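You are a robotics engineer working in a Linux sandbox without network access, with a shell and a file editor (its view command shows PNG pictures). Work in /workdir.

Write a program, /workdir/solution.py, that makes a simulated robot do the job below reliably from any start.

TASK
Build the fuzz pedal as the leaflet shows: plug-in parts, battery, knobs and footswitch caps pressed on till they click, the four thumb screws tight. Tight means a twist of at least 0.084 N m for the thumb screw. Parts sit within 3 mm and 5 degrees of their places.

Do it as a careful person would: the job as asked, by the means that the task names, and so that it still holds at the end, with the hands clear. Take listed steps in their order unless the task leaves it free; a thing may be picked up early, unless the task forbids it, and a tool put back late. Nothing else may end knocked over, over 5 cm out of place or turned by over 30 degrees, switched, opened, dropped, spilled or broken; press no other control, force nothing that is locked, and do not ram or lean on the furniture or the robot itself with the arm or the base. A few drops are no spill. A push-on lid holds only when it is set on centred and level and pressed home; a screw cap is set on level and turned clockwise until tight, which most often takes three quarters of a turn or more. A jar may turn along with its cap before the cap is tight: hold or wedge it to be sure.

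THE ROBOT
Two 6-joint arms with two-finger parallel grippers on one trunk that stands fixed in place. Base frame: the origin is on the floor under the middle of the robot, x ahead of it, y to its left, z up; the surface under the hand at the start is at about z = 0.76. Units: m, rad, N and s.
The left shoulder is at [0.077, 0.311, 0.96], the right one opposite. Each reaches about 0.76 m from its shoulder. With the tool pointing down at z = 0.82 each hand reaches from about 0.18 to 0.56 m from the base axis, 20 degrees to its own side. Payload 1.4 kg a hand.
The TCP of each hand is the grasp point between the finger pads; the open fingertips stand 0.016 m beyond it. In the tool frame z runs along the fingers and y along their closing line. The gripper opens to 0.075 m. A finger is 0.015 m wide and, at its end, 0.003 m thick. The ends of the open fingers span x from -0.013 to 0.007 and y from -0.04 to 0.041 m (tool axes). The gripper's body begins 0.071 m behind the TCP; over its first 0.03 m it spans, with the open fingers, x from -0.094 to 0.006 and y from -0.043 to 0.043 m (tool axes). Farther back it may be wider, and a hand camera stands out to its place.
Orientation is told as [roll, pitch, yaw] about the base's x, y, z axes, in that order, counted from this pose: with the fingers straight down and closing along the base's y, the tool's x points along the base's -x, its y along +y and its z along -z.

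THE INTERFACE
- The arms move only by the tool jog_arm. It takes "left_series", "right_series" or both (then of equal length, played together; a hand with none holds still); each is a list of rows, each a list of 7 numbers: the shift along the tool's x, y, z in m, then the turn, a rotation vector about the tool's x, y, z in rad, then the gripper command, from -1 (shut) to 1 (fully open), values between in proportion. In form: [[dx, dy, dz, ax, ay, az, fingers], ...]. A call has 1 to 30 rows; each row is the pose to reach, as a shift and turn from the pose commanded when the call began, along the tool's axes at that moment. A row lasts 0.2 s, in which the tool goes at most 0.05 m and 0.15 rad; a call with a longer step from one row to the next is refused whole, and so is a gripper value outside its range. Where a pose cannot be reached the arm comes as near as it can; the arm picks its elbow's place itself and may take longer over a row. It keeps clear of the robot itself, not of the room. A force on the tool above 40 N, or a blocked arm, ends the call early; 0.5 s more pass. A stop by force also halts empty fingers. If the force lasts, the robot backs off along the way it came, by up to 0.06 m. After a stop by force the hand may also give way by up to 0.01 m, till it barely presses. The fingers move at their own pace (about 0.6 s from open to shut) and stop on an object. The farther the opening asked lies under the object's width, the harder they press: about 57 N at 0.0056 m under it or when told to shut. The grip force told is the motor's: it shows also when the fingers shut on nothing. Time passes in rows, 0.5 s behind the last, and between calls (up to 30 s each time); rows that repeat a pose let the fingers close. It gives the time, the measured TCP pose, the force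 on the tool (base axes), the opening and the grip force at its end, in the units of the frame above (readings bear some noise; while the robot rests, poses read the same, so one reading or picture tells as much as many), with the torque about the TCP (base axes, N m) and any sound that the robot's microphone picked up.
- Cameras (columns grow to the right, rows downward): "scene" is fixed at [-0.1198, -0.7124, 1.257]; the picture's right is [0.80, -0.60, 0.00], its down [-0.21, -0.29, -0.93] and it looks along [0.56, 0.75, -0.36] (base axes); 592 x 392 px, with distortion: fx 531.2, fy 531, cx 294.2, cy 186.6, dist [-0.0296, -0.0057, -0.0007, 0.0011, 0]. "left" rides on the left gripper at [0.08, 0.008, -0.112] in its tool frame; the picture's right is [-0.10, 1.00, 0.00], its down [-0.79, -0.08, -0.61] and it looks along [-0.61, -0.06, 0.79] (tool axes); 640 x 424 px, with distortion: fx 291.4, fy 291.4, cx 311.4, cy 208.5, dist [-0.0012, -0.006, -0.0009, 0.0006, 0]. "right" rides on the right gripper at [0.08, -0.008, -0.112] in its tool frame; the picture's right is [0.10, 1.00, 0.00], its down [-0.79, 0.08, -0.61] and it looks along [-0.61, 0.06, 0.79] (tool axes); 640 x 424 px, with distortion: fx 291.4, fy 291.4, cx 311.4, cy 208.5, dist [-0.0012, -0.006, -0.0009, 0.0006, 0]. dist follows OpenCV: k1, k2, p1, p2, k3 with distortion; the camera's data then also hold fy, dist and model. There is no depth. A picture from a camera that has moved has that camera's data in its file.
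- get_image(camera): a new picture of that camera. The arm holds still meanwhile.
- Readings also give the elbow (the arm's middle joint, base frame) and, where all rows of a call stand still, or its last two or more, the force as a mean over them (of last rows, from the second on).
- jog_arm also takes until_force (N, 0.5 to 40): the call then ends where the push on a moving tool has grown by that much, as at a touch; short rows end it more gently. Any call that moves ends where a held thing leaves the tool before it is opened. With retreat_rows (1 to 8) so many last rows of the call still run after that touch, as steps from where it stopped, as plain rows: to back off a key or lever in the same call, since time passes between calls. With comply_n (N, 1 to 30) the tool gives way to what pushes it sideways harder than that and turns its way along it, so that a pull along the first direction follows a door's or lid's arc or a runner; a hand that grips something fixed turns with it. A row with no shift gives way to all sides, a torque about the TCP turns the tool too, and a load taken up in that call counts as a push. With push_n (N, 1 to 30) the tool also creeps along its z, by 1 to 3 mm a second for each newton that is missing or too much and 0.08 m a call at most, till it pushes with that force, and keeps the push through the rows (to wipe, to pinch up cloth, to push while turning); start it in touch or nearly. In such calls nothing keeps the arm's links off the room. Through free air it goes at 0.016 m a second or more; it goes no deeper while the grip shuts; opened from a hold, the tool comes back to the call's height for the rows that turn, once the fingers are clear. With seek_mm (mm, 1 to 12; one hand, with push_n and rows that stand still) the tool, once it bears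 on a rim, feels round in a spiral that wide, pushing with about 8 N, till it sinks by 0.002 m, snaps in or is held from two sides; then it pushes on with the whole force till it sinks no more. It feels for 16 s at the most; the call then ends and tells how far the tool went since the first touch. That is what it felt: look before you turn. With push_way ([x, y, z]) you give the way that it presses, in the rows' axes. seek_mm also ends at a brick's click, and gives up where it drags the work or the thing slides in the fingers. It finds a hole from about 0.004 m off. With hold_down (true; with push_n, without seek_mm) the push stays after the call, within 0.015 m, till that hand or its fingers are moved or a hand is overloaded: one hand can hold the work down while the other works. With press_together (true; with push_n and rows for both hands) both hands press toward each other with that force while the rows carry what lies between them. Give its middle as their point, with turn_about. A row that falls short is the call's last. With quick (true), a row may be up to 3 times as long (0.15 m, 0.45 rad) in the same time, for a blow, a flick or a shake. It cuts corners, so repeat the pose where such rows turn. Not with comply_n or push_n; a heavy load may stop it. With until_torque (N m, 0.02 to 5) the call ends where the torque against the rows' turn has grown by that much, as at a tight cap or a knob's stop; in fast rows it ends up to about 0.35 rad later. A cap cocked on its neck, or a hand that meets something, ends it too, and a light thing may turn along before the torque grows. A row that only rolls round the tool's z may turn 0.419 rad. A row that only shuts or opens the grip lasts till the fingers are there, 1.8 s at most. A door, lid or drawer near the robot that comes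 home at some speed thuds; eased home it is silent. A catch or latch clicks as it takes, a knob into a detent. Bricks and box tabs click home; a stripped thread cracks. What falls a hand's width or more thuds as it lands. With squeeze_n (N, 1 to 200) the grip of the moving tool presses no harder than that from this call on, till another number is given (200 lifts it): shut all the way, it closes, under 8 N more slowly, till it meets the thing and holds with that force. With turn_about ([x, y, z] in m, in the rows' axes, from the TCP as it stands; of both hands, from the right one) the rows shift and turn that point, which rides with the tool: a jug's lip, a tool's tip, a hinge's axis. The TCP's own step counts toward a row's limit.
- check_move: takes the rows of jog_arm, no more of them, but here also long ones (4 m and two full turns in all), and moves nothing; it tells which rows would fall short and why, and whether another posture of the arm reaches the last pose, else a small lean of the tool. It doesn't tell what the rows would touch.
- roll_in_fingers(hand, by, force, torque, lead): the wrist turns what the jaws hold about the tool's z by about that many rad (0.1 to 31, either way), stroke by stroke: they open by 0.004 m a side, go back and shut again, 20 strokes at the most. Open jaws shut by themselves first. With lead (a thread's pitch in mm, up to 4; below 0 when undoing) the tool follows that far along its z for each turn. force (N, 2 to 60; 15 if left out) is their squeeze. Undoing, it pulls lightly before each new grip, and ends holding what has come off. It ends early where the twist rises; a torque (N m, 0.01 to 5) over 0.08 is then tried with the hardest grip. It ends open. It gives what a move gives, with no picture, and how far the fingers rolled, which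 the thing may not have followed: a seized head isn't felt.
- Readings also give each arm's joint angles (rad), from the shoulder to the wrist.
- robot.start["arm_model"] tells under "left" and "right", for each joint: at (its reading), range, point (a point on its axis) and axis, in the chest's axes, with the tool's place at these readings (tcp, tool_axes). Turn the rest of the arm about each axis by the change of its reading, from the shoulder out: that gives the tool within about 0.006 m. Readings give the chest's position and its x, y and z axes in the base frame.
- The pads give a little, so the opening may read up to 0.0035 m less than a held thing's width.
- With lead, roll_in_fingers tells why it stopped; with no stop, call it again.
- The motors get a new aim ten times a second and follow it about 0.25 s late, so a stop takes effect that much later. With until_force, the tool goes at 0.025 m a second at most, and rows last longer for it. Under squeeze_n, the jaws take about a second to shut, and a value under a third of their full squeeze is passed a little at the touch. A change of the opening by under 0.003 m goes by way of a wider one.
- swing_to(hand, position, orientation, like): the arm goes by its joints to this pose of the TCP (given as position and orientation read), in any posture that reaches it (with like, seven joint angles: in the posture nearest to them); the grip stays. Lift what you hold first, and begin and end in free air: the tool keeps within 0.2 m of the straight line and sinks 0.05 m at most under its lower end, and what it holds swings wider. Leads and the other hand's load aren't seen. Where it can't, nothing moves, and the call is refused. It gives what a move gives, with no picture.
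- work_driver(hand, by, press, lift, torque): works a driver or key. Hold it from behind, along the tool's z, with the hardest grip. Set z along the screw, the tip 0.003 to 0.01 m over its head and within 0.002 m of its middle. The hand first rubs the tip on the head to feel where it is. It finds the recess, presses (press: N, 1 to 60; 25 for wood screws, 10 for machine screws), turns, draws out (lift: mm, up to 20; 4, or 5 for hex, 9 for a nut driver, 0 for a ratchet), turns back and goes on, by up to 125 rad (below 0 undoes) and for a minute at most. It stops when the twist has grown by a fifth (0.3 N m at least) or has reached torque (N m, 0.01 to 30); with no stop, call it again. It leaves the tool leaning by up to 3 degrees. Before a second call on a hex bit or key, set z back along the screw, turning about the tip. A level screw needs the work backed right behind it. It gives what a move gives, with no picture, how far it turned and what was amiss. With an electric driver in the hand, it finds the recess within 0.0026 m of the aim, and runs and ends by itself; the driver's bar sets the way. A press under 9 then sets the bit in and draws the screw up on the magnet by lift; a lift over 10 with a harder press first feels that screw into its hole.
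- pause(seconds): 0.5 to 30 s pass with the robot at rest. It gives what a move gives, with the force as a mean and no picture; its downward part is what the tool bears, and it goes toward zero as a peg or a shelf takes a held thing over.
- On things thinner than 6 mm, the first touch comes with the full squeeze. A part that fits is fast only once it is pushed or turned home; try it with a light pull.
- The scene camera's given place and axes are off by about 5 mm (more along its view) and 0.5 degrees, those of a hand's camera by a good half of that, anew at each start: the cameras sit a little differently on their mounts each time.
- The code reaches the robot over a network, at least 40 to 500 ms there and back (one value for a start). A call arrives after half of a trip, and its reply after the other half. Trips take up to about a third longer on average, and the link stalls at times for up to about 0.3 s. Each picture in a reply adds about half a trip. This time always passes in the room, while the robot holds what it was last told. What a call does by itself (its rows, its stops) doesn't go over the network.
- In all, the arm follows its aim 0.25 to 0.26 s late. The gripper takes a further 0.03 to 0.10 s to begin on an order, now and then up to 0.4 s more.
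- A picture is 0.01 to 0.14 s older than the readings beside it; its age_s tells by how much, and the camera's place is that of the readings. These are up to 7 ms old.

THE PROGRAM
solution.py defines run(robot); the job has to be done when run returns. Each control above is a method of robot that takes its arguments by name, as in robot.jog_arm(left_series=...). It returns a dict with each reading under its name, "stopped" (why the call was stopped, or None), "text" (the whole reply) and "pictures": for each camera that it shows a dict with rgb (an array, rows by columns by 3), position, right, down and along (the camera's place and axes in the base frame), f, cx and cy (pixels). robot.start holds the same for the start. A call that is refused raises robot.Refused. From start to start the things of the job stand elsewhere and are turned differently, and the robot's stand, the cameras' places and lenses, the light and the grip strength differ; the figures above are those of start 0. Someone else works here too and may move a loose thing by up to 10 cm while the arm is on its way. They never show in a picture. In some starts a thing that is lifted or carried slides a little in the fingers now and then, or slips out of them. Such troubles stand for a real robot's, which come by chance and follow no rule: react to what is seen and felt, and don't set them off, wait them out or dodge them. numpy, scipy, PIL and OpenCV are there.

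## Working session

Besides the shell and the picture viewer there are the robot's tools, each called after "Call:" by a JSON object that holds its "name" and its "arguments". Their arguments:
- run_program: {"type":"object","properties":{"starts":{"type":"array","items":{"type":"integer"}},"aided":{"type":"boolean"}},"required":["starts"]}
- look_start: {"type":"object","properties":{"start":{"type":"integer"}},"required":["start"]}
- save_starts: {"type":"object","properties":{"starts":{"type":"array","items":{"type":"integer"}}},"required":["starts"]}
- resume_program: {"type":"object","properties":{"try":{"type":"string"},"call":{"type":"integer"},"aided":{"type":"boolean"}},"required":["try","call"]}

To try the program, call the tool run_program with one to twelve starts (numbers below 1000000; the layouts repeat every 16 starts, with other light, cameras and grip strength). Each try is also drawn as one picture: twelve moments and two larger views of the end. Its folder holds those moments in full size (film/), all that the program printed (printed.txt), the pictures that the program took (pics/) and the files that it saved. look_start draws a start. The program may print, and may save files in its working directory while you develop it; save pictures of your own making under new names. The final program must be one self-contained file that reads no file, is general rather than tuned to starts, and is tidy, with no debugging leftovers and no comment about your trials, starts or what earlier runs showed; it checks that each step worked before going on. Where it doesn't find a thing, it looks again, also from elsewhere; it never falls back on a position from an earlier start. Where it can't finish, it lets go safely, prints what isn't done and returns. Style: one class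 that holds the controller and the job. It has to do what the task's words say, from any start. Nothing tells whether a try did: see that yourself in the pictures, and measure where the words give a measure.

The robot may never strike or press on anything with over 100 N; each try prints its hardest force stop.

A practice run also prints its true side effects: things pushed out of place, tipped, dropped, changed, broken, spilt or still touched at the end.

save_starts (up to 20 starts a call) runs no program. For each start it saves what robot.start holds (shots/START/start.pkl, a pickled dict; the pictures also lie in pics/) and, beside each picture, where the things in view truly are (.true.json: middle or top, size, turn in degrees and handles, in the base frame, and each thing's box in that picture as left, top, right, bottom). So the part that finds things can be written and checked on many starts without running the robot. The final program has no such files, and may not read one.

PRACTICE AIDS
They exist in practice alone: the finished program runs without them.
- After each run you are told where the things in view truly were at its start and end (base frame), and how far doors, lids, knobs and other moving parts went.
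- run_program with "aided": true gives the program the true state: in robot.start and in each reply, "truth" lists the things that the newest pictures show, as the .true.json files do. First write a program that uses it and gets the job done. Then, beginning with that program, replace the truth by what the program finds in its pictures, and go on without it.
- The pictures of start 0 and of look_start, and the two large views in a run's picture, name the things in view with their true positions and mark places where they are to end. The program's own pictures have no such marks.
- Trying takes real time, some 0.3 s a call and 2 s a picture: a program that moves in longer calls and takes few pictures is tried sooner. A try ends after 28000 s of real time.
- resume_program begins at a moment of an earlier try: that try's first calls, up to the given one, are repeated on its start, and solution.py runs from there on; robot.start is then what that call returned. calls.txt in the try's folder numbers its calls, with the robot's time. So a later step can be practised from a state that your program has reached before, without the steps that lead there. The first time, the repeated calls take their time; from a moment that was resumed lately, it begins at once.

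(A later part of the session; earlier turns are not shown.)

```bash
cd /workdir; python3 dev/steps.py runs/025_start32 12 | cut -c1-230 | head -150
```

```text
 437 ===== install right panel cpu 181
 439 plan panel direct contact [-0.0 0.0 13.4] w 59.4 lean 22 22 room 9
 446 gripped 59.4 pre: panel s0.64 n315 u6.1 calls 7
 448 lifted 59.4 panel s0.57 n256 u0.6 [1.2 -0.0 20.5]
 450  aim True enclosure s0.69 n124 u2.3 panel s0.65 n256 u0.5 [-3.9 -3.3 24.4][-0.6 0.8 -0.2]
 459  aim True enclosure s0.69 n120 u1.7 panel s0.66 n256 u0.2 [-0.5 -0.3 20.8][0.1 -0.1 -0.3]
 468  aim True enclosure s0.56 n91 u3.1 panel s0.65 n245 u0.3 [-2.1 -1.8 10.7][-0.3 0.4 -0.0]
 477 ENTERED panel
 478   down [-0.2 0.4 1.0][0.2 -0.0 0.1] [-0.3 0.3 3.9]
 487 sits False [-0.1 -0.4 1.8][1.0 -0.9 0.3] panel s0.67 n243 u2.7 ; panel s0.59 n290 u2.8
Setback: the panel does not lie in its place.
 487 RECOVER None 75.0
 496 outline enclosure True [352.78 -84.63 759.64] yaw 1.1 tilt 0.0
 500 tour enclosure s0.84 n47 u3.5 ; enclosure s0.73 n69 u2.7 [353.03 -83.74 759.93] yaw 1.1 tilt 0.1
 502 plan panel direct contact [-0.0 0.0 13.7] w 59.4 lean 1 0 room 9
 508 gripped 59.4 pre: panel s0.64 n286 u6.0 calls 6
 510 lifted 59.4 panel s0.72 n252 u0.9 [-2.0 0.2 22.2]
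 512  aim True enclosure s0.77 n87 u3.3 panel s0.71 n252 u0.4 [0.1 -1.0 26.3][-0.3 0.1 -0.3]
 520  aim True enclosure s0.77 n85 u1.2 panel s0.68 n252 u0.5 [-0.1 -0.0 20.5][0.2 -0.1 -0.1]
 529  aim True enclosure s0.77 n70 u2.0 panel s0.68 n246 u0.5 [0.9 0.1 12.0][-0.1 -0.2 -0.4]
 538   push 3 [-0.1 0.1 2.3][0.2 -0.2 0.1] [0.5 1.1 -0.5]
 539 ENTERED panel
 540   down [0.0 0.1 1.7][0.2 -0.2 0.1] [0.1 -0.1 1.6]
 549 sits False [-0.1 -0.6 1.7][1.1 -0.8 0.4] panel s0.67 n244 u3.9 ; panel s0.60 n291 u2.7
Setback: the panel does not lie in its place.
 549 RECOVER None 75.0
 558 plan panel direct contact [-0.0 0.0 13.7] w 59.4 lean 1 0 room 9
 566 gripped 59.5 pre: panel s0.57 n283 u3.2 calls 8
 568 lifted 59.5 panel s0.72 n251 u1.0 [-2.2 0.2 21.4]
 570  aim True enclosure s0.73 n86 u4.1 panel s0.72 n252 u0.1 [-0.2 -0.7 26.2][-0.3 0.0 -0.0]
 579  aim True enclosure s0.75 n87 u1.3 panel s0.71 n252 u0.3 [0.5 0.3 21.1][0.2 -0.5 0.1]
 586  aim True enclosure s0.73 n60 u1.1 panel s0.69 n243 u0.9 [-0.9 -0.4 11.2][-0.3 0.0 -0.1]
 595   down [-0.6 0.1 1.9][-0.1 0.1 0.2] [-2.7 -1.7 0.9]
 595 ENTERED panel
 596   down [-0.2 0.3 1.6][-0.0 0.0 0.2] [-1.4 -0.3 2.3]
 605 sits False [-0.4 -0.9 1.8][1.2 -0.9 0.3] panel s0.68 n243 u4.3 ; panel s0.61 n285 u3.2
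Setback: the panel does not lie in its place.
 605 RECOVER None 75.1
 613 plan panel direct contact [-0.0 0.0 13.7] w 59.4 lean 1 0 room 9
 621 gripped 59.4 pre: panel s0.63 n281 u6.6 calls 8
 623 lifted 59.4 panel s0.72 n251 u0.9 [-1.5 0.2 22.3]
 625  aim True enclosure s0.74 n86 u4.8 panel s0.71 n251 u0.1 [-0.6 -0.5 25.3][-0.4 0.1 -0.2]
 629  aim True enclosure s0.76 n87 u2.4 panel s0.70 n251 u0.1 [0.5 0.0 20.2][-0.1 -0.1 0.1]
 631   down [-0.5 -0.5 11.1][-0.2 0.1 0.0] [-0.8 -0.1 0.7]
 632  aim True enclosure s0.76 n60 u2.5 panel s0.69 n244 u0.2 [-0.5 -0.5 11.0][-0.3 0.1 0.0]
 640   down [1.4 1.1 4.9][0.2 -0.4 -0.0] [-2.4 -0.2 2.7]
 641   push 3 [1.3 0.7 4.6][0.1 -0.4 -0.1] [1.0 -0.3 1.0]
 644  aim True enclosure s0.77 n60 u2.8 panel s0.69 n243 u0.2 [1.0 0.5 6.1][0.1 -0.5 -0.1]
 652 ENTERED panel
 653   down [-0.4 0.0 2.2][-0.0 0.1 -0.0] [-2.4 -0.4 1.0]
 662 sits False [-0.5 -0.9 1.7][1.0 -1.0 0.1] panel s0.68 n243 u2.2 ; panel s0.58 n295 u2.2
Setback: the panel does not lie in its place.
 662 RECOVER None 75.3
 670 plan panel direct contact [0.0 0.0 17.1] w 4.0 lean 1 0 room 9
Setback: the fingers did not close on the panel.
```

```bash
cd /workdir; ls runs/025_start32 | head -150 | tr '\n' ' '; ls runs/025_start32/pics | wc -l; ls runs/025_start32/film; for s in 37 38 39 41 42 43 44 45 47 35; do echo == $s; grep -h "sits.*panel s" runs/025_start$s/log.txt | cut -c1-120; done
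```

```text
calls.pkl calls.txt ck114.pkl ck155.pkl ck16.pkl ck249.pkl ck288.pkl ck318.pkl ck354.pkl ck393.pkl ck410.pkl ck43.pkl ck437.pkl ck683.pkl ck684.pkl ck79.pkl film film.png log.txt p0023tour.jpg p0043tour.jpg p0059lift.jpg p0061aim.jpg p0067aim.jpg p0079sits.jpg p0086insp.jpg p0095lift.jpg p0097aim.jpg p0101aim.jpg p0122insp.jpg p0133lift.jpg p0135aim.jpg p0144aim.jpg p0163insp.jpg p0182sits.jpg p0189insp.jpg p0204lift.jpg p0219insp.jpg p0230lift.jpg p0233aim.jpg p0237aim.jpg p0257insp.jpg p0265lift.jpg p0267aim.jpg p0274aim.jpg p0297insp.jpg p0304lift.jpg p0306aim.jpg p0309aim.jpg p0327insp.jpg p0337lift.jpg p0340aim.jpg p0342aim.jpg p0362insp.jpg p0372lift.jpg p0375aim.jpg p0384aim.jpg p0417tour.jpg p0437tour.jpg p0448lift.jpg p0450aim.jpg p0459aim.jpg p0468aim.jpg p0487sits.jpg p0500tour.jpg p0510lift.jpg p0512aim.jpg p0520aim.jpg p0529aim.jpg p0549sits.jpg p0568lift.jpg p0570aim.jpg p0579aim.jpg p0586aim.jpg p0605sits.jpg p0623lift.jpg p0625aim.jpg p0629aim.jpg p0632aim.jpg p0644aim.jpg p0662sits.jpg pics pl163.pkl pl189.pkl pl219.pkl pl362.pkl printed.txt solution.py 296
00_0s.png
01_70s.png
02_112s.png
03_163s.png
04_239s.png
05_341s.png
06_553s.png
07_761s.png
08_1006s.png
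09_1188s.png
10_1391s.png
11_1587s.png
== 37
 462 sits False [1.2 -0.8 1.8][0.7 -0.8 0.1] panel s0.66 n237 u6.0 ; panel s0.69 n291 u5.7
 513 sits True [0.7 0.7 0.6][0.1 0.9 -0.0] panel s0.70 n240 u1.0 ; panel s0.56 n284 u3.1
== 38
 444 sits True [1.7 0.4 0.3][-0.2 0.9 -0.1] panel s0.62 n234 u3.7 ; panel s0.54 n291 u2.9
== 39
== 41
 647 sits True [0.2 -0.2 1.2][0.5 -0.9 0.2] panel s0.72 n236 u2.3 ; panel s0.75 n291 u3.1
== 42
 662 sits True [1.3 -0.4 0.7][-0.2 1.0 0.2] panel s0.66 n237 u1.8 ; panel s0.56 n294 u1.7
== 43
 507 sits True [1.0 0.2 1.2][-0.2 0.9 0.2] panel s0.63 n238 u2.0 ; panel s0.63 n288 u1.8
== 44
 611 sits False [-0.1 -1.0 2.8][0.5 -1.1 0.3] panel s0.61 n237 u3.1 ; panel s0.60 n287 u2.4
 661 sits True [0.2 -1.0 1.4][-0.0 -1.3 -0.4] panel s0.59 n237 u3.1 ; panel s0.60 n290 u2.7
== 45
 765 sits True [1.5 0.5 0.5][-0.1 1.2 -0.0] panel s0.66 n237 u1.3 ; panel s0.53 n292 u2.2
== 47
 619 sits True [0.0 -0.6 1.4][0.5 -1.0 0.2] panel s0.66 n240 u4.6 ; panel s0.70 n291 u3.7
== 35
 697 sits True [0.9 -0.5 1.5][-0.0 0.8 0.0] panel s0.68 n239 u2.5 ; panel s0.60 n285 u1.4
```

View /workdir/runs/025_start32/p0549sits.jpg

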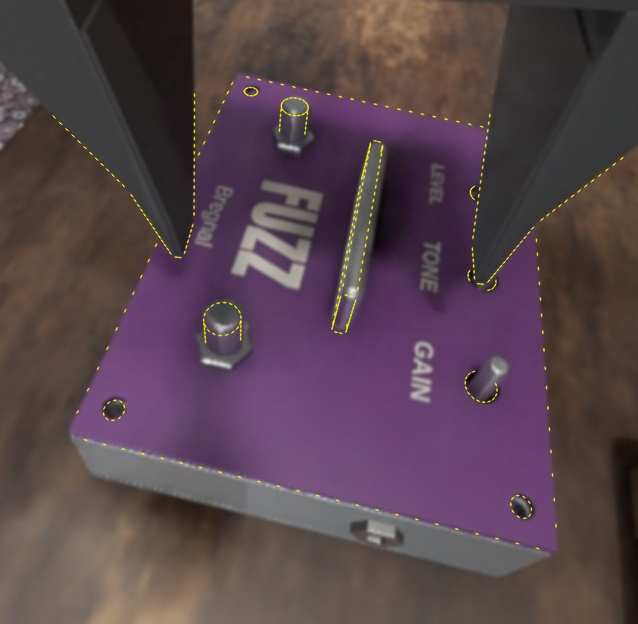

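```bash
cd /workdir; cat src/b_sight.py; cat dev/runner.py dev/rp.py dev/x13.py
```

```text
# ---------------------------------------------------------------- pictures

def make_view(picture):
    """A picture without lens distortion, with the camera's pose as it was read and a field of edge directions."""
    matrix = np.array([[picture["f"], 0, picture["cx"]], [0, picture.get("fy", picture["f"]), picture["cy"]], [0, 0, 1]])
    rgb = cv2.undistort(np.ascontiguousarray(picture["rgb"]), matrix, np.array(picture.get("dist", [0.0] * 5), float))
    rgb = cv2.GaussianBlur(rgb.astype(np.float32), (0, 0), 0.6)
    down, across = np.gradient(np.sqrt(rgb + 8), axis=(0, 1))
    strongest = cv2.dilate((across ** 2 + down ** 2).sum(2), np.ones((3, 3)))[..., None]
    field = np.dstack([(across ** 2 - down ** 2).sum(2), 2 * (across * down).sum(2)]) / (strongest + 0.01)
    field = cv2.GaussianBlur(1.5 * field, (0, 0), 0.7)
    axes = turn(turn_of(np.array([picture["right"], picture["down"], picture["along"]]).T))
    return Record(name="view", rgb=rgb, fields={0: field}, focal=np.diag(matrix)[:2], centre=matrix[:2, 2],
                  size=np.array(rgb.shape[1::-1]), read=frame(picture["position"], axes))


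def edge_field(view, blur):
    level = min((0, 1.5, 3, 6), key=lambda each: abs(each - blur))
    if level not in view.fields:
        view.fields[level] = cv2.GaussianBlur(view.fields[0], (0, 0), level) * np.float32(1 + level / 4)
    return view.fields[level]


def project(view, points):
    local = (np.asarray(points) - view.pose[:3, 3]) @ view.pose[:3, :3]
    return local[..., :2] / np.maximum(local[..., 2:], 1e-3) * view.focal + view.centre


def inside(view, pixels, margin=4):
    return ((pixels > margin) & (pixels < view.size - 1 - margin)).all(-1)


def sample(image, pixels):
    """The image's values at the pixels, which come as an array of rows by columns by 2."""
    return cv2.remap(image, np.clip(pixels, -9, 9999).astype(np.float32), None, cv2.INTER_LINEAR)


def painted(view, shape, pose):
    """For each pixel the number of the shape's solid that it shows, or 0."""
    labels = np.zeros(view.size[::-1], np.uint8)
    solids = [apply(pose, corners) - view.pose[:3, 3] for corners in shape.corners]
    for index in np.argsort([-np.linalg.norm(points.mean(0)) for points in solids]):
        if (solids[index] @ view.pose[:3, 2]).min() > 0.005:
            outline = cv2.convexHull((project(view, solids[index] + view.pose[:3, 3]) * 8).astype(np.int32))
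            cv2.fillConvexPoly(labels, outline, int(index) + 1, shift=3)
    return labels


def silhouette(view, shape, pose, grow, colour=None):
    """A mask of the pixels that the shape's solids cover, or those of them that have this colour."""
    part = Record(corners=[corners for corners, each in zip(shape.corners, shape.colours) if colour in (None, each)])
    return cv2.dilate(painted(view, part, pose), np.ones((2 * grow + 1,) * 2, np.uint8)) > 0


def tint(view, colour):
    """How surely each pixel has this colour, from 0 to 1."""
    if colour not in view.tints:
        logs = np.log(view.rgb + 8)
        hue = np.dstack([logs[..., 0] - logs[..., 1], logs[..., 2] - logs[..., 1]])
        if colour in HUES:
            wanted, least, width = np.array(HUES[colour][:2]), *HUES[colour][2:]
            along = hue @ wanted / (wanted @ wanted)
            stray = hue @ (unit(wanted)[::-1] * [1, -1]) / np.maximum(along, 0.6) / width
            sureness = ramp(along, least - 0.15, least + 0.15) * np.exp(-0.5 * stray ** 4)
        else:
            grey = view.rgb.mean(2)
            around = cv2.medianBlur(grey[::4, ::4].astype(np.uint8), 11 if colour == "silver" else 21)
            light = np.log((grey + 8) / (cv2.resize(around, tuple(view.size)) + 8.0))
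            rough = cv2.morphologyEx(light, cv2.MORPH_GRADIENT, np.ones((5, 5))) * ramp(light, -0.6, -0.3)
            thin = cv2.blur(cv2.morphologyEx(light, cv2.MORPH_TOPHAT, np.ones((9, 9))), (3, 3))
            sureness = {"black": ramp(-light, 0.25, 0.6), "cream": ramp(light, 0.25, 0.55), "pins": ramp(thin, 0.08, 0.35),
                        "silver": ramp(light, 0.06, 0.3), "sheen": ramp(np.maximum(light, rough), 0.1, 0.35)}[colour]
            sureness *= 1 - ramp(np.linalg.norm(hue, axis=2), 0.22, 0.42)
        view.tints[colour] = sureness.astype(np.float32)
    return view.tints[colour]


def seen_marks(view, shape, pose, blockers, bold=False, margin=4, index=None):
    """The shape's marks in sight, or those on its long edges: places, pixels and normals in the picture."""
    eye = view.pose[:3, 3]
    sight = unit(shape.points - apply(inverse(pose), eye))
    points = apply(pose, shape.points + unit(sight[:, [1, 0, 2]] * [-1, 1, 0]) * shape.radii[:, None])
    if index is None:
        index = np.nonzero(inside(view, project(view, points), margin) & ((points - eye) @ view.pose[:3, 2] > 0.02)
                           & (np.abs((sight * shape.ways).sum(1)) < 0.98) & (shape.bold | (not bold)))[0]
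        for other, other_pose, grown in [(shape, pose, -0.3 * MM), *blockers]:
            back = inverse(other_pose)
            index = index[~hidden_by(other, apply(back, points[index]), apply(back, eye), grown)]
    pixels, ahead = project(view, [points[index], points[index] + shape.ways[index] @ pose[:3, :3].T * MM])
    return Record(view=view, index=index, points=points[index], pixels=pixels, normals=unit((ahead - pixels)[:, ::-1] * [1, -1]))


def lone_share(marks):
    """How much of a stretch of edge each mark has to itself in the picture."""
    return 1 / np.exp(-np.square(marks.pixels[:, None] - marks.pixels).sum(2) / 9).sum(1)


def mark_jacobian(marks, origin):
    """Pixels that each mark moves along its normal per step of its shape about the origin."""
    view = marks.view
    local = (marks.points - view.pose[:3, 3]) @ view.pose[:3, :3]
    flat = marks.normals * view.focal / local[:, 2:]
    push = np.c_[flat, -(flat * local[:, :2]).sum(1) / local[:, 2]] @ view.pose[:3, :3].T
    return np.c_[push, np.cross(marks.points - origin, push)]


def edge_agreement(marks, origin, steps, blur):
    """For each step of the shape and each mark, how well an edge runs there: 1 at best, 0 by chance."""
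    view, (x, y) = marks.view, marks.normals.T
    moves = np.concatenate([np.broadcast_to(np.eye(3)[:, None], (3, len(x), 3)),
                            np.cross(np.eye(3)[:, None], marks.points - origin), [marks.points - view.pose[:3, 3]]])
    lens = view.pose[:3, :3] @ np.array([[view.focal[0], 0, 0], [0, view.focal[1], 0], [*view.centre, 1]])
    steps = np.c_[steps, np.ones(len(steps))].astype(np.float32)
    u, v, depth = (steps @ (moves @ column).astype(np.float32) for column in lens.T)
    depth = np.maximum(depth, 0.01)
    found = cv2.remap(edge_field(view, blur), u / depth, v / depth, cv2.INTER_LINEAR)
    return found[..., 0] * (x * x - y * y).astype(np.float32) + found[..., 1] * (2 * x * y).astype(np.float32)


def nearest_edges(marks, spread):
    """For each mark the colour edge that best fits it: its offset in pixels and its weight."""
    steps = np.arange(-int(6 * spread) - 3, int(6 * spread) + 4) / 2
    spots = marks.pixels[:, None] + steps[None, :, None] * marks.normals[:, None]
    colours = sum(sample(marks.view.rgb, spots + side * marks.normals[:, None, ::-1] * [1, -1]) for side in (-1, 0, 1)) / 3
    change = np.linalg.norm(colours[:, 2:] - colours[:, :-2], axis=2) / np.sqrt(colours.mean(axis=(1, 2))[:, None] + 8)
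    before, here, after = change[:, :-2], change[:, 1:-1], change[:, 2:]
    peak = (here > before) & (here >= after) & (here > 0.22)
    places = steps[2:-2] + np.where(peak, (before - after) / np.minimum(4 * (before + after - 2 * here), -1e-6), 0)
    merit = np.where(peak, here / (here + 0.7), 0) * np.exp(-0.5 * (places / spread) ** 2)
    best = (np.arange(len(merit)), merit.argmax(1))
    return places[best], merit[best]


def match(sights, shape, start, covariance):
    """Fits a shape to the edges in the sights (pairs of view and blockers), from a pose known that well."""
    def look(bold=False):
        return [marks for marks in (seen_marks(view, shape, pose, blockers, bold) for view, blockers in sights)
                if len(marks.index) > 2]

    def jacobian():
        return np.vstack([mark_jacobian(marks, pose[:3, 3]) for marks in seen])

    pose, prior = start, np.linalg.inv(covariance)
    seen, spread, random = look(), covariance, np.random.default_rng(0)
    for attempt in range(9):
        play = np.sqrt(((jacobian() @ spread) * jacobian()).sum(1).mean()) if seen else 0
        if play < 0.9:
            break
        seen = play > 3 and look(bold=True) or look()
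        steps = random.normal(size=(int(min(300 * play, 2500)), 6)) @ np.linalg.cholesky(spread).T
        steps[0] = 0
        away = steps + step_between(start, pose)
        scores = sum(edge_agreement(marks, pose[:3, 3], steps, play / 3).sum(1) for marks in seen)
        best = steps[np.argsort(((away @ prior) * away).sum(1) / 2 - scores)[:12]]
        pose, spread = nudged(pose, best[0]), spread * 0.12 + (best - best[0]).T @ (best - best[0]) / 30
    for spread in (1.3, 1.0, 0.8, 0.7, None):
        seen = look() if spread in (1.3, 0.7) else [seen_marks(marks.view, shape, pose, [], index=marks.index) for marks in seen]
        if not seen:
            return Record(pose=pose, count=0, support=0.0, merit=0.0)
        rows = jacobian()
        offsets, weights = np.hstack([nearest_edges(marks, spread or 0.7) for marks in seen])
        information, pull = rows.T @ (rows * weights[:, None]) / 0.3, rows.T @ (weights * offsets) / 0.3
        if spread:
            pose = nudged(pose, np.linalg.solve(information + prior, pull - prior @ step_between(start, pose)))
    agreement = np.hstack([edge_agreement(marks, pose[:3, 3], np.zeros((1, 6)), 0)[0] for marks in seen])
    return Record(pose=pose, information=information, pull=pull, count=len(agreement), support=agreement.mean(),
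                  merit=(agreement - 0.2) @ np.hstack([lone_share(marks) for marks in seen]))
"""dev harness: logs every call, saves overlays, checkpoints; solution.py = few lines that call main(robot, experiment)."""
import sys,os,pickle,time,traceback,shutil
os.environ.setdefault('OMP_NUM_THREADS','1'); os.environ.setdefault('OPENBLAS_NUM_THREADS','1')
sys.path.insert(0,'/workdir/dev')
from vis import *
cv2.setNumThreads(1)
class Logged:
    def __init__(s,robot,n0=0):
        s._r=robot; s.start=robot.start; s.Refused=robot.Refused; s.n=n0; s.f=open('calls.pkl','wb'); s.last=robot.start; s.truth={}
        pickle.dump(('start',{},pack(robot.start)),s.f); s.f.flush()
    def __getattr__(s,name):
        fn=getattr(s._r,name)
        def call(**kw):
            try: r=fn(**kw)
            except s.Refused as e:
                pickle.dump((name,kw,str(e)),s.f); s.f.flush(); s.n+=1; raise
            s.n+=1; pickle.dump((name,kw,pack(r)),s.f); s.f.flush()
            if 'clock' in r: s.last=r
            if r.get('truth'): s.truth=r['truth']['things'] if isinstance(r['truth'],dict) else r['truth']
            return r
        return call
def pack(r):
    r=dict(r); r['pictures']={k:{**p,'rgb':cv2.imencode('.png',p['rgb'],[cv2.IMWRITE_PNG_COMPRESSION,1])[1]} for k,p in (r.get('pictures') or {}).items()}; return r
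def unpack(r):
    if isinstance(r,str): return r
    r=dict(r); r['pictures']={k:{**p,'rgb':cv2.imdecode(p['rgb'],1)} for k,p in r['pictures'].items()}; return r
def read_calls(d):
    out=[]
    with open(d+'/calls.pkl','rb') as f:
        while True:
            try: out.append(pickle.load(f))
            except (EOFError,pickle.UnpicklingError): return out
class Done(BaseException): pass
class Replay:
    class Refused(Exception): pass
    def __init__(s,d):
        s.calls=read_calls(d); s.start=unpack(s.calls[0][2]); s.n=0; s.last=s.start
    def __getattr__(s,name):
        def call(**kw):
            s.n+=1
            if s.n>=len(s.calls): raise Done('end of log')
            nm,k,r=s.calls[s.n]
            if nm!=name: raise Done(f'diverged at {s.n}: {name} instead of {nm}')
            if isinstance(r,str): raise s.Refused(r)
            r=unpack(r)
            if 'clock' in r: s.last=r
            return r
        return call
def extra_text(r):
    import re
    keep=[l for l in r['text'].split('\n') if not re.match(r'(clock|(left|right)_(position|orientation|ft_|width|gripper_f|joint|elbow)|chest|(left|right) joints allow|truth)',l)]
    return ' | '.join(keep)[:600]
def survey(b,h,hook=None):
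    if not hasattr(b,'T'): b.T={n:b.add(n) for n in DECKS}
    T=b.T; s=1 if h is b.left else -1; n,n2=('board','parts tray') if s>0 else ('panel','panel tray')
    b.travel(h,frame((0.45,0.2*s,0.955),TOOL_DOWN)); b.look(h); first=b.views[-1]
    ok=b.find_outline(T[n],first,(0.58,0.2*s),(0.1,0.1),np.arange(0,360,7.5)*DEG)
    mid=T[n].pose[:3,3]-((0.055,0,0.012) if s>0 else (0.042,0,0.015))
    for (x,y),bear,dist in (((-0.03,0),0,0.22),((-0.05,0.045),-30,0.17),((0.04,0.045),-25,0.17),((0.05,0),0,0.18),((0.04,-0.045),35,0.17),((-0.05,-0.045),40,0.17),((-0.06,0),0,0.17)):
        b.travel(h,b.viewpoint(h,mid+(x,y,0),bear*DEG,dist)); b.look(h)
    ok2=b.find_outline(T[n2],first,mid[:2],(0.05,0.05),np.arange(-12,13,3)*DEG)
    if hook: hook(b,h)
    b.travel(h,b.viewpoint(h,np.array([0.57,-0.02,0.77]),0,0.22)); b.look(h)
    if T['enclosure'].pose is None: ok3=b.find_outline(T['enclosure'],b.views[-1],(0.55,-0.02),(0.1,0.08),np.arange(-12,13,4)*DEG)
    else: ok3=b.measure(b.views[-1],T['enclosure']) or print('no lock')
    b.travel(h,b.viewpoint(h,T['enclosure'].pose[:3,3]+(0,0,0.01),40*s*DEG,0.18)); b.look(h)
    if not(ok and ok2 and ok3): print('SURVEY',h.side,ok,ok2,ok3)
def freeze(b,path,extra=None):
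    """light snapshot: the pictures are taken from the run's calls.pkl again"""
    r=b.robot; b.robot=None; keep=[(v,v.rgb,v.fields,v.tints) for v in b.views]; shapes=b.shapes; own={k:b.__dict__.pop(k) for k in list(b.__dict__) if callable(b.__dict__[k])}
    for v in b.views:
        if hasattr(v,'n'): v.rgb=v.fields=None
        v.tints={}
    b.extra=extra; b.shapes=None
    try: pickle.dump(b,open(path,'wb'))
    finally:
        b.robot=r; b.shapes=shapes; b.extra=None; b.__dict__.update(own)
        for v,*k in keep: v.rgb,v.fields,v.tints=k
_look=PedalBuilder.look
def look(b,*a):
    n=getattr(b.robot,'n',None); r=_look(b,*a)
    if n is not None: b.views[-1].n=n+1
    return r
PedalBuilder.look=look
CALLS={}
def checkpoint(b,label=''):
    if isinstance(b.robot,Logged): freeze(b,f'ck{b.robot.n}.pkl'); print('CK',b.robot.n,label)
def thaw(path,robot=None,d=None):
    b=pickle.load(open(path,'rb')); b.shapes=make_shapes(); d=d or os.path.dirname(path)
    for t in b.things: t.shape=b.shapes[t.name]; t.tilt=getattr(t,'tilt',0.0)
    for v in b.views:
        if v.rgb is None:
            if d not in CALLS: CALLS.clear(); CALLS[d]=read_calls(d)
            w=make_view(unpack(CALLS[d][v.n][2])['pictures'][v.hand.side]); v.rgb,v.fields=w.rgb,w.fields
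    b.robot=robot; return b
def resume(robot,run,n):
    import glob
    return thaw(glob.glob(f'/workdir/runs/{run}*/ck{n}.pkl')[0],Logged(robot,n))
def rerun(exp,run,n0,run0,spy=None):
    """replays a resumed run with the same code"""
    import glob
    r=Replay(glob.glob(f'/workdir/runs/{run}*')[0]); b=thaw(glob.glob(f'/workdir/runs/{run0}*/ck{n0}.pkl')[0],r)
    if spy: spy(b)
    try: exp(b)
    except Done as e: print(e)
    return b
"""replays a logged run from a checkpoint and stops at the n-th call"""
from runner import *
def upto(run,ck,stop,action):
    r=Replay(f'/workdir/runs/{run}'); r.n=ck; r.calls=r.calls[:stop+1]; b=thaw(f'/workdir/runs/{run}/ck{ck}.pkl',r)
    try: action(b)
    except Done as e: pass
    return b
from tr import *
def a_wind(b,r,n,h,seat,start,end,opening,**k):
    if opening==0: say(b,' wind',seat.strokes,k['squeeze_n'],'T',h.twist,'w',round(h.width*1000,1),'grip',r['right_gripper_force'],'pedal yaw',round(yaw_of(b.pedal.pose)/DEG,1),'off',v3((h.pose[:3,3]-b.around_screw(h,seat,0)[:3,3])*1000))
wrapm('wind',a_wind)
def b_ch(b,h): S.loc=h.held.local.copy()
def a_ch(b,r,n,h):
    s=step_between(S.loc,h.held.local)
    if h.held.name not in DECKS and np.linalg.norm(s[:3])>0.001: say(b,'  SLID',v3(s[:3]*1000),v3(s[3:]/DEG)); snap(b,'slid',[h.held],3)
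wrapm('check_hold',a_ch,b_ch)
def run(robot):
    b=PedalBuilder(Logged(robot))
    try: b.build()
    finally:
        print(*OUT,sep=', '); LOG[0].flush()
        print(*[l.strip() for l in open('log.txt') if re.search('Setback|Not done|is built|crack|thud|SLID',l)][:14],sep=' | ')
```

```bash
cd /workdir; sed -n 95,283p src/a_geom.py; cat dev/vis.py
```

```text
def doubt(across, height, tilt, yaw):
    """The covariance of a step, from spreads in millimetres and degrees."""
    return np.diag(np.square([across * MM, across * MM, height * MM, tilt * DEG, tilt * DEG, yaw * DEG]))


# ---------------------------------------------------------------- shapes
# A shape is made of convex solids, which hide and block things, and of marks: points on its
# edges, each with its direction, the signed radius if it is on a cylinder's flank, and the
# edge's length if that is straight. Sizes in mm.

def line(start, end, spacing=3.0):
    start, end = np.array(start, float), np.array(end, float)
    length = np.linalg.norm(end - start)
    count = int(np.clip(length / spacing + 0.37, 2, 24))
    return [Record(marks=[[*(start + (end - start) * (k + 1) / (count + 1)), *unit(end - start), 0, length]
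                          for k in range(count)])]


def path(*corners, spacing=3.0):
    return sum((line(a, b, spacing) for a, b in zip(corners, corners[1:])), [])


def rect(x, y, half_x, half_y, z):
    return path(*[(x + a * half_x, y + b * half_y, z) for a, b in ((1, 1), (-1, 1), (-1, -1), (1, -1), (1, 1))])


def circle(x, y, radius, z):
    angles = np.linspace(0, 2 * np.pi, 10 if radius < 3.7 else 18, endpoint=False)
    return [Record(marks=[[x + radius * np.cos(a), y + radius * np.sin(a), z, -np.sin(a), np.cos(a), 0, 0, 0]
                          for a in angles])]


def solid(corners, colour=None):
    return [Record(corners=np.array(corners, float), colour=colour)]


def block(x, y, half_x, half_y, low, high, colour=None):
    return solid(list(itertools.product((x - half_x, x + half_x), (y - half_y, y + half_y), (low, high))), colour)


def peg(x, y, radius, low, high, colour=None, top_radius=None):
    angles = np.linspace(0, 2 * np.pi, 12, endpoint=False)
    return solid([(x + r * np.cos(a), y + r * np.sin(a), z)
                  for r, z in ((radius, low), (top_radius or radius, high)) for a in angles], colour)


def box(x, y, half_x, half_y, low, high, colour=None, foot=True):
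    parts = block(x, y, half_x, half_y, low, high, colour) + rect(x, y, half_x, half_y, high)
    if high - low > 2.7:
        for a, b in itertools.product((x - half_x, x + half_x), (y - half_y, y + half_y)):
            parts += line((a, b, low), (a, b, high), 2.0)
    return parts + (rect(x, y, half_x, half_y, low) if foot else [])


def cylinder(x, y, radius, low, high, colour=None, foot=True, top_radius=None):
    top_radius = top_radius or radius
    flanks = [[x, y, low + (high - low) * share, 0, 0, 1, side * (radius + (top_radius - radius) * share), 0]
              for share in np.linspace(0, 1, 5 if high - low < 7.3 else 7)[1:-1] for side in (-1, 1)]
    return (peg(x, y, radius, low, high, colour, top_radius) + [Record(marks=flanks)]
            + circle(x, y, top_radius, high) + (circle(x, y, radius, low) if foot else []))


def make_shape(parts):
    marks = np.array([mark for part in parts for mark in getattr(part, "marks", [])], float).reshape(-1, 8)
    solids = [part for part in parts if hasattr(part, "corners")]
    corners = [part.corners * MM for part in solids]
    planes = np.tile([0.0, 0, 0, -1], (14, len(solids), 1))
    skin = []
    for index, points in enumerate(corners):
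        hull = ConvexHull(points)
        faces = np.unique(hull.equations.round(6) + 0.0, axis=0)[:14]
        planes[:len(faces), index] = faces
        touching = np.abs(points @ faces[:, :3].T + faces[:, 3]) < 0.01 * MM
        for a, b in zip(*np.nonzero(np.triu(touching.astype(int) @ touching.T >= 2, 1))):
            count = min(int(np.linalg.norm(points[a] - points[b]) / (3 * MM)) + 2, 26)
            skin.append(np.linspace(points[a], points[b], count))
    every = np.vstack(corners)
    return Record(points=marks[:, :3] * MM, ways=marks[:, 3:6], radii=marks[:, 6] * MM,
                  bold=(marks[:, 7] > 62) | (marks[:, 7] < 62).all(), corners=corners,
                  planes=planes.astype(np.float32), skin=np.unique(np.vstack(skin).round(4), axis=0),
                  colours=[part.colour for part in solids], low=every.min(0), high=every.max(0),
                  middle=(every.min(0) + every.max(0)) / 2, reach=np.linalg.norm(np.ptp(every, axis=0)) / 2)


def heights_over(shape, points):
    """For each face of each of the shape's solids, the height of each point over it."""
    faces = shape.planes.reshape(-1, 4)
    return (faces[:, :3] @ points.T.astype(np.float32) + faces[:, 3:]).reshape(*shape.planes.shape[:2], -1)


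def hidden_by(shape, points, eye, margin=-0.15 * MM):
    """Which of the points the shape, grown by the margin, hides from the eye (all in the shape's frame)."""
    heights = heights_over(shape, np.vstack([eye, points])) - np.float32(margin)
    heights = heights[:, ~(heights > 0).all(2).any(0)]
    rate = heights[..., :1] - heights[..., 1:] + np.float32(1e-9)
    cut = -heights[..., 1:] / rate
    return (np.where(rate < 0, cut, 0).max(0) < np.where(rate >= 0, cut, 1).min(0)).any(0)


def clearance(shape, points, enough):
    """About how far the nearest of the points (in the shape's frame) is from the shape."""
    near = points[((points > shape.low - enough) & (points < shape.high + enough)).all(1)]
    return min(heights_over(shape, near).max(0).min(), enough) if len(near) else enough


def gap_between(first, first_pose, second, second_pose, enough):
    relative = inverse(first_pose) @ second_pose
    if np.linalg.norm(apply(relative, second.middle) - first.middle) > first.reach + second.reach + enough:
        return enough
    return min(clearance(first, apply(relative, second.skin), enough),
               clearance(second, apply(inverse(relative), first.skin), enough))


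# ---------------------------------------------------------------- arms
# Joints, as counted here: azimuth, three pitches, the wrist's sideways tilt and its roll.

def make_arm(start, side):
    model = start["arm_model"][side]
    at, limits, points, axes = (np.array(model[key])[[0, 1, 3, 4, 5, 6]] for key in ("at", "range", "point", "axis"))
    points = points + start["chest position"]
    tool = frame(np.add(model["tcp"], start["chest position"]), turn(turn_of(np.array(model["tool_axes"]).T)))
    wrist = points[4] + axes[4] * ((points[5] - points[4]) @ axes[4])
    arm = Record(base=np.r_[points[0, :2], points[1, 2]], offset=np.linalg.norm(points[1, :2] - points[0, :2]),
                 links=np.linalg.norm(np.diff([*points[1:4], wrist], axis=0), axis=1),
                 wrist=apply(inverse(tool), wrist))
    joints = joints_for(arm, tool)
    signs = np.sign((arm_axes(arm, joints)[1] * axes).sum(1))
    arm.limits = np.sort(joints[:, None] + signs[:, None] * (limits - at[:, None]), axis=1)
    return arm


def arm_points(arm, joints):
    """Shoulder, elbow, the forearm's end and the wrist."""
    out = about_z(joints[..., 0])[..., 0]
    points = [arm.base + out * arm.offset]
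    for length, pitch in zip(arm.links, np.cumsum(joints[..., 1:4], -1).T):
        points.append(points[-1] + length * (out * np.sin(pitch)[..., None] + UP * np.cos(pitch)[..., None]))
    return points


def tool_pose(arm, joints):
    angles = np.stack([joints[..., 1:4].sum(-1), joints[..., 4], joints[..., 5]], -1)
    rotation = about_z(joints[..., 0]) @ Rotation.from_euler("YXZ", angles).as_matrix()
    return frame(arm_points(arm, joints)[-1] - rotation @ arm.wrist, rotation)


def joints_for(arm, pose):
    """The joints that give the tool this pose; where it is out of reach, the elbow comes out straight."""
    wrist = pose[..., :3, 3] + pose[..., :3, :3] @ arm.wrist - arm.base
    azimuth = np.arctan2(wrist[..., 1], wrist[..., 0])
    local = about_z(-azimuth) @ pose[..., :3, :3]
    pitch = np.arctan2(local[..., 0, 2], local[..., 2, 2]) % (2 * np.pi)
    upper, fore, last = arm.links
    out = np.hypot(wrist[..., 0], wrist[..., 1]) - arm.offset - last * np.sin(pitch)
    up = wrist[..., 2] - last * np.cos(pitch)
    elbow = np.arccos(np.clip((out ** 2 + up ** 2 - upper ** 2 - fore ** 2) / (2 * upper * fore), -1, 1))
    shoulder = np.arctan2(out, up) - np.arctan2(fore * np.sin(elbow), upper + fore * np.cos(elbow))
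    return np.stack([azimuth, shoulder, elbow, pitch - shoulder - elbow,
                     -np.arcsin(np.clip(local[..., 1, 2], -1, 1)), np.arctan2(local[..., 1, 0], local[..., 1, 1])], -1)


def joint_room(arm, joints):
    """The least angle left to a joint's stop; a nearly straight elbow counts as one."""
    room = np.minimum(joints - arm.limits[:, 0], arm.limits[:, 1] - joints)
    return np.minimum(room.min(-1), joints[..., 2] - 0.4)


def arm_axes(arm, joints):
    """A point on each joint's axis, and that axis."""
    points = arm_points(arm, joints)
    plane = about_z(joints[0])
    axes = [UP, *[plane[:, 1]] * 3, (plane @ about_y(joints[1:4].sum()))[:, 0], tool_pose(arm, joints)[:3, 2]]
    return np.array([arm.base, *points, points[-1]]), np.array(axes)


def arm_jacobian(arm, joints, point):
    points, axes = arm_axes(arm, joints)
    return np.vstack([np.cross(axes, point - points).T, axes.T])


def gravity_loads(arm, joints):
    """Roughly the torque (N m) that the arm's weight puts on each joint."""
    points, axes = arm_axes(arm, joints)
    middles = np.array([*(points[1:3] + points[2:4]) / 2, points[3], points[4],
                        apply(tool_pose(arm, joints), (-0.04, 0, -0.1))])
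    torques = np.cross(middles - points[:, None], -9.8 * np.outer([1.4, 0.9, 0.45, 0.4, 0.7], UP))
    return np.triu((torques * axes[:, None]).sum(2), -1).sum(1)
import sys,pickle,time
sys.path.insert(0,'/workdir/dev')
import build
if 'prog' not in sys.modules: build.load()
from prog import *
import prog
np.set_printoptions(linewidth=200,suppress=True,precision=2)
def overlay(b,v,things=None,scale=2,box=None,gam=0.8,extra=(),pad=12):
    things=b.others() if things is None else things
    ms=[seen_marks(v,t.shape,t.pose,b.blockers(v,t,t.pose[:3,3])) for t in things if t.pose is not None]
    ms+=[seen_marks(v,s,p,[]) for s,p in extra]
    if isinstance(box,str):
        px=np.vstack([m.pixels for m in ms]); box=np.r_[np.maximum(px.min(0)-pad,0),np.minimum(px.max(0)+pad,v.size)].astype(int) if len(px) else None
    if box is None: box=(0,0,*v.size)
    ms.append(seen_marks(v,v.gripper,v.pose@v.tool,[]))
    x0,y0,x1,y1=[int(max(0,c)) for c in box]
    im=(255*(np.clip(v.rgb[y0:y1,x0:x1,::-1],0,255)/255)**gam).astype(np.uint8); im=cv2.resize(im,None,fx=scale,fy=scale,interpolation=cv2.INTER_CUBIC)
    for m in ms:
      for p,n in zip(m.pixels,m.normals):
        c=(p-(x0,y0)+0.5)*scale-0.5; t=n[::-1]*[1,-1]*(1.5 if scale>1.5 else 0.5)
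        cv2.line(im,tuple(((c-t)*16).astype(int)),tuple(((c+t)*16).astype(int)),(0,255,255),1,cv2.LINE_AA,4)
    return im[::-1,::-1].copy()
def tile(ims,cols,out='/workdir/v/a.png'):
    rows=[]
    for i in range(0,len(ims),cols):
        r=ims[i:i+cols];H=max(x.shape[0] for x in r); rows.append(np.hstack([np.pad(x,((0,H-x.shape[0]),(0,2),(0,0))) for x in r]))
    W=max(r.shape[1] for r in rows); cv2.imwrite(out,np.vstack([np.pad(r,((0,2),(0,W-r.shape[1]),(0,0))) for r in rows]))
def ps(T): return f'{T[:3,3]*1000} yaw {yaw_of(T)/DEG:.1f} tilt {tilt_of(T)/DEG:.1f}'
def scatter(x,y,c=None,title='',size=(380,300)):
    im=np.full((size[1],size[0],3),255,np.uint8); x=np.array(x,float);y=np.array(y,float); c=np.zeros(len(x)) if c is None else np.array(c,float)
    X=(x-x.min())/(np.ptp(x)+1e-9)*(size[0]-20)+10; Y=size[1]-12-(y-y.min())/(np.ptp(y)+1e-9)*(size[1]-36); cc=(c-c.min())/(np.ptp(c)+1e-9)
    if y.min()<0<y.max(): y0=int(size[1]-12+y.min()/np.ptp(y)*(size[1]-36)); cv2.line(im,(0,y0),(size[0],y0),(200,200,200))
    for a,b_,k in zip(X,Y,cc): cv2.circle(im,(int(a),int(b_)),2,(255*(1-k),0,255*k),-1)
    cv2.putText(im,f'{title} x {x.min():.3g}..{x.max():.3g} y {y.min():.3g}..{y.max():.3g}',(2,12),0,0.42,(0,0,0),1,cv2.LINE_AA); return im
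```

```bash
cd /workdir; python3 dev/steps.py runs/025_start35 16 | cut -c1-200 | head -60; echo; python3 dev/steps.py runs/025_start44 15 | cut -c1-200 | head -60; grep -h "sits.*screw s" runs/025_start*/log.txt | cut -c1-130
```

```text
 856 ===== install right screw cpu 271
 863 cand screw 22 s0.66 c0.47 [457.5 -143.0 786.9] t1 [21, 21, 21]
 863 plan screw direct contact [0.0 0.0 13.8] w 12.6 lean 0 1 room 9
 872 gripped 11.3 pre: screw s0.57 n39 u2.6 calls 9
 874 lifted 11.3 screw unseen [1.5 -0.0 25.5]
 876  aim True pedal s0.53 n316 u4.7  [-0.8 0.3 15.6][0.2 0.4 0.2]
 885  aim True pedal s0.54 n314 u3.8  [0.0 0.4 9.1][0.1 0.3 1.1]
 890   down [-0.3 -0.3 0.1][-0.3 0.2 -0.1] [-1.2 0.1 1.6]
 890 ENTERED screw
 899 sits False [-0.2 0.7 -3.1][-0.1 -0.3 -0.4] screw s0.94 n28 u3.0 ; screw s0.79 n39 u1.9
Setback: the screw does not lie in its place.
 899 RECOVER None 74.6
 910 cand screw 9 s0.30 c0.53 [303.4 -5.8 811.8] t81 [6, 4, -10]
 917 cand screw 5 s0.21 c0.49 [305.5 -5.2 812.0] t85 [5, 4, 4]
 917 NOT THERE
 923 cand screw 4 s0.24 c0.48 [292.9 -8.4 809.4] t87 [3, 2, -3]
 929 cand screw 3 s0.36 c0.43 [311.6 -7.4 812.4] t87 [3, 3, 2]
 935 cand screw  []
 941 cand screw  []
 947 cand screw  []
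 953 cand screw  []
 959 cand screw  []
 965 cand screw  []
 971 cand screw  []
 977 cand screw  []
 983 cand screw  []
 989 cand screw  []
 995 cand screw  []
1001 cand screw  []
1007 cand screw  []
1013 cand screw  []
1019 cand screw  []
1025 cand screw  []
1031 cand screw  []
Setback: a screw is not to be found.
1031 RECOVER None 74.6
1042 cand screw  []
1048 cand screw  []
1054 cand screw  []
1060 cand screw  []
1066 cand screw  []
1072 cand screw  []
1078 cand screw  []
1084 cand screw  []
1090 cand screw  []
1096 cand screw  []
1102 cand screw  []
1108 cand screw  []
1114 cand screw  []
1120 cand screw  []
1126 cand screw  []
1132 cand screw  []
1138 cand screw 3 s0.32 c0.45 [316.3 -14.8 813.3] t88 [3, 2, -1]
1144 cand screw  []
1150 cand screw  []
Setback: a screw is not to be found.
1150 RECOVER None 74.6
1161 cand screw  []
1167 cand screw  []
1173 cand screw  []

 805 ===== install right screw cpu 221
 812 cand screw 19 s0.56 c0.41 [503.6 -135.8 783.4] t5 [19, 18, -4]
 812 plan screw direct contact [0.0 0.0 14.7] w 12.6 lean 2 3 room 9
 820 gripped 11.4 pre: screw s0.71 n39 u1.9 calls 8
 822 lifted 11.4 screw unseen [-0.7 0.0 25.8]
 824  aim True pedal s0.51 n334 u5.5  [1.5 0.1 15.3][0.2 -0.1 -0.3]
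 827  aim True pedal s0.51 n323 u4.7  [0.4 0.7 8.6][0.2 0.2 -1.3]
 831   down [-0.4 0.2 1.5][-0.5 0.2 -0.3] [0.5 0.0 2.9]
 832   push 3 [-0.5 0.2 0.9][-0.5 0.1 -0.3] [-0.9 -0.9 2.3]
 833 ENTERED screw
 834   down [-0.5 0.6 0.8][-0.2 0.2 -0.2] [3.1 1.7 1.2]
 843 sits False [-1.2 0.3 1.1][-0.3 0.3 -0.2] screw s0.20 n38 u3.1 ; screw s0.34 n27 u6.0
Setback: the screw does not lie in its place.
 843 RECOVER None 75.1
 857 cand screw -55 s0.18 c0.00 [406.3 -151.6 791.9] t6 [-58]
 857 NOT THERE
 863 cand screw  []
 869 cand screw  []
 875 cand screw  []
 881 cand screw  []
 887 cand screw  []
 893 cand screw  []
 899 cand screw  []
 905 cand screw  []
 911 cand screw -12 s0.14 c0.10 [511.8 -295.6 788.5] t90 [-20, -25, -34]
 917 cand screw  []
 923 cand screw  []
 929 cand screw  []
 935 cand screw  []
 941 cand screw  []
 948 cand screw  []
 954 cand screw  []
 960 cand screw  []
 966 cand screw  []
 972 cand screw  []
Setback: a screw is not to be found.
 972 RECOVER None 75.1
 983 cand screw -10 s0.13 c0.15 [501.3 -292.3 787.3] t90 [-11, -13, -13]
 989 cand screw -4 s0.21 c0.19 [512.5 -291.6 789.0] t90 [-5, -7, -10]
 995 cand screw  []
1001 cand screw  []
1007 cand screw  []
1013 cand screw  []
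1019 cand screw  []
1025 cand screw  []
1031 cand screw  []
1037 cand screw  []
1043 cand screw  []
1049 cand screw  []
1055 cand screw  []
1058   !! None right hand out of reach, approached as far as the arm can: row 8 (row 8: the arm would meet the robot's body; short by 0.007 m and 0.122 rad)
1061   !! None right hand out of reach, approached as far as the arm can: row 2 (row 2: the arm would meet the robot's body; short by 0.006 m and 0.087 rad)
1062 cand screw  []
1069 cand screw  []
1075 cand screw  []
1081 cand screw  []
1087 cand screw  []
1093 cand screw  []
Setback: a screw is not to be found.
1093 RECOVER None 75.1
 746 sits True [0.3 0.2 0.4][-0.0 -1.4 0.1] screw s0.74 n30 u2.0 ; screw s0.70 n39 u2.1
 799 sits True [1.6 -0.8 1.1][-4.1 -4.7 -0.1] screw s0.95 n27 u2.7 ; screw s0.42 n41 u2.1
 856 sits True [0.1 -1.1 0.5][-0.7 0.5 -1.0] screw s0.51 n41 u1.4 ; screw s0.73 n38 u2.5
 899 sits False [-0.2 0.7 -3.1][-0.1 -0.3 -0.4] screw s0.94 n28 u3.0 ; screw s0.79 n39 u1.9
 555 sits True [1.3 -1.6 -0.1][-6.7 -3.0 -0.1] screw s0.92 n28 u3.6 ; screw s0.63 n41 u2.8
 604 sits True [0.7 -1.3 0.9][-5.0 -0.4 -0.1] screw s0.49 n42 u2.4 ; screw s0.75 n28 u1.5
 651 sits True [2.0 -0.1 -0.2][0.3 -2.2 0.3] screw s0.79 n38 u1.1 ; screw s0.46 n40 u2.4
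 721 sits True [-0.9 0.6 -0.5][0.6 0.1 1.0] screw s0.69 n38 u1.2 ; screw s0.92 n38 u3.7
 483 sits True [-0.7 -0.9 0.4][-3.0 -0.7 -0.2] screw s0.71 n28 u3.0 ; screw s0.65 n40 u1.8
 522 sits True [1.0 -0.8 0.8][-1.9 -0.6 -0.7] screw s0.70 n38 u1.7 ; screw s0.49 n41 u3.3
 596 sits True [-0.1 -0.9 1.1][-0.2 1.3 -0.3] screw s0.51 n42 u1.8 ; screw s0.61 n38 u2.0
 635 sits True [0.8 1.5 -0.0][0.6 -3.3 0.4] screw s0.83 n38 u3.5 ; screw s0.61 n39 u4.7
 695 sits True [0.6 1.7 1.6][3.7 -0.3 1.0] screw s0.73 n39 u2.2 ; screw s0.68 n38 u1.9
 734 sits True [0.0 -0.6 0.1][-2.7 1.8 -0.7] screw s0.56 n41 u1.7 ; screw s0.92 n39 u3.3
 777 sits False [-2.1 -0.9 3.1][-0.5 3.5 -0.6] screw s0.53 n45 u1.8 ; screw s0.85 n38 u3.1
 821 sits True [0.5 -0.2 0.2][-0.9 3.4 0.4] screw s0.59 n41 u1.4 ; screw s0.85 n38 u2.9
 866 sits True [0.1 1.1 0.6][2.3 -0.5 -0.7] screw s0.97 n38 u3.0 ; screw s0.61 n38 u2.8
 704 sits True [-1.2 0.0 0.0][-1.6 3.5 -0.9] screw s0.75 n38 u3.3 ; screw s0.67 n39 u3.2
 751 sits False [2.6 -0.5 0.7][-3.1 -6.9 -0.0] screw s0.87 n28 u3.2 ; screw s0.46 n39 u0.4
 804 sits True [1.5 -1.0 1.3][-4.4 -3.8 0.1] screw s0.86 n28 u2.4 ; screw s0.47 n41 u1.3
 844 sits True [0.3 0.2 0.6][1.9 2.2 -0.0] screw s0.63 n38 u1.5 ; screw s0.52 n41 u1.1
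 934 sits True [-0.6 0.2 -0.2][-0.9 0.4 -0.5] screw s0.90 n38 u3.8 ; screw s0.59 n38 u2.4
 551 sits True [-0.1 0.2 -0.1][-3.0 -0.3 0.3] screw s0.78 n27 u1.9 ; screw s0.64 n41 u3.3
 595 sits True [0.5 -0.4 1.2][-2.5 0.5 -0.6] screw s0.76 n38 u2.0 ; screw s0.47 n42 u3.0
 636 sits True [0.4 -0.5 0.9][-1.7 -1.5 0.2] screw s0.65 n39 u2.0 ; screw s0.48 n42 u2.6
 669 sits True [0.3 0.9 0.4][0.9 -0.2 0.1] screw s0.65 n38 u1.6 ; screw s0.75 n38 u2.2
 759 sits True [1.0 -0.9 -0.1][-3.3 -2.9 0.6] screw s0.61 n28 u2.4 ; screw s0.58 n41 u5.6
 805 sits True [-0.0 -0.7 0.8][-2.6 0.6 0.8] screw s0.54 n41 u1.2 ; screw s0.71 n28 u2.9
 843 sits False [-1.2 0.3 1.1][-0.3 0.3 -0.2] screw s0.20 n38 u3.1 ; screw s0.34 n27 u6.0
 808 sits True [-0.4 -0.5 0.9][1.7 0.9 -0.0] screw s0.61 n38 u1.8 ; screw s0.66 n39 u2.1
 843 sits True [0.8 -0.5 0.7][-1.7 -3.5 0.3] screw s0.76 n38 u2.1 ; screw s0.54 n40 u3.0
 881 sits True [0.9 -0.7 0.6][-1.7 -3.0 -0.5] screw s0.71 n38 u1.1 ; screw s0.74 n38 u1.9
 917 sits True [0.2 0.6 -0.6][0.2 -2.3 0.7] screw s0.82 n39 u3.7 ; screw s0.60 n38 u2.3
 665 sits True [0.3 -0.8 0.9][-2.8 2.8 -0.3] screw s0.65 n41 u2.0 ; screw s0.60 n38 u1.8
 709 sits True [0.1 0.5 0.2][-1.1 2.6 0.2] screw s0.88 n33 u4.0 ; screw s0.53 n41 u3.3
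 768 sits True [1.6 0.2 -2.0][3.2 1.6 0.3] screw s0.65 n38 u4.0 ; screw s0.51 n39 u2.0
 806 sits True [0.2 -0.4 -0.3][-2.1 -0.8 0.7] screw s0.81 n38 u3.4 ; screw s0.81 n39 u2.7
```

```bash
cd /workdir; python3 - <<'E'
import sys; sys.path.insert(0,'dev')
from vis import *
import glob
fs=['runs/025_start44/p0824aim.jpg','runs/025_start44/p0827aim.jpg','runs/025_start44/p0843sits.jpg','runs/025_start35/p0899sits.jpg','runs/025_start35/p0885aim.jpg']
tile([cv2.imread(f) for f in fs],3,'v/m1.png')
E
ls runs/025_start44/pics | awk -F_ '$1>830 && $1<870' | tr '\n' ' '; sed -n 830,860p runs/025_start44/calls.txt | cut -c1-150
```

```text
831_right.json 831_right.png 835_right.json 835_right.png 841_right.json 841_right.png 843_right.json 843_right.png 848_right.json 848_right.png 863_right.json 863_right.png 865_right.json 865_right.png 867_right.json 867_right.png 830 1722.5 s jog_arm
831 1727.0 s jog_arm
832 1728.3 s jog_arm
833 1729.4 s jog_arm
834 1730.9 s jog_arm
835 1732.2 s jog_arm
836 1733.5 s jog_arm
837 1735.6 s jog_arm
838 1738.0 s jog_arm
839 1742.5 s jog_arm
840 1742.7 s get_image
841 1749.6 s jog_arm
842 1752.5 s jog_arm
843 1752.9 s get_image
844 1754.5 s jog_arm
845 1756.5 s jog_arm
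846 1760.9 s jog_arm
847 1761.1 s get_image
848 1768.1 s jog_arm
849 1770.0 s jog_arm
850 1770.2 s get_image
851 1775.8 s jog_arm
852 1776.0 s get_image
853 1781.7 s jog_arm
854 1781.9 s get_image
855 1788.9 s jog_arm
856 1791.2 s jog_arm
857 1791.4 s get_image
858 1796.7 s jog_arm
859 1796.9 s get_image
860 1799.8 s jog_arm
```

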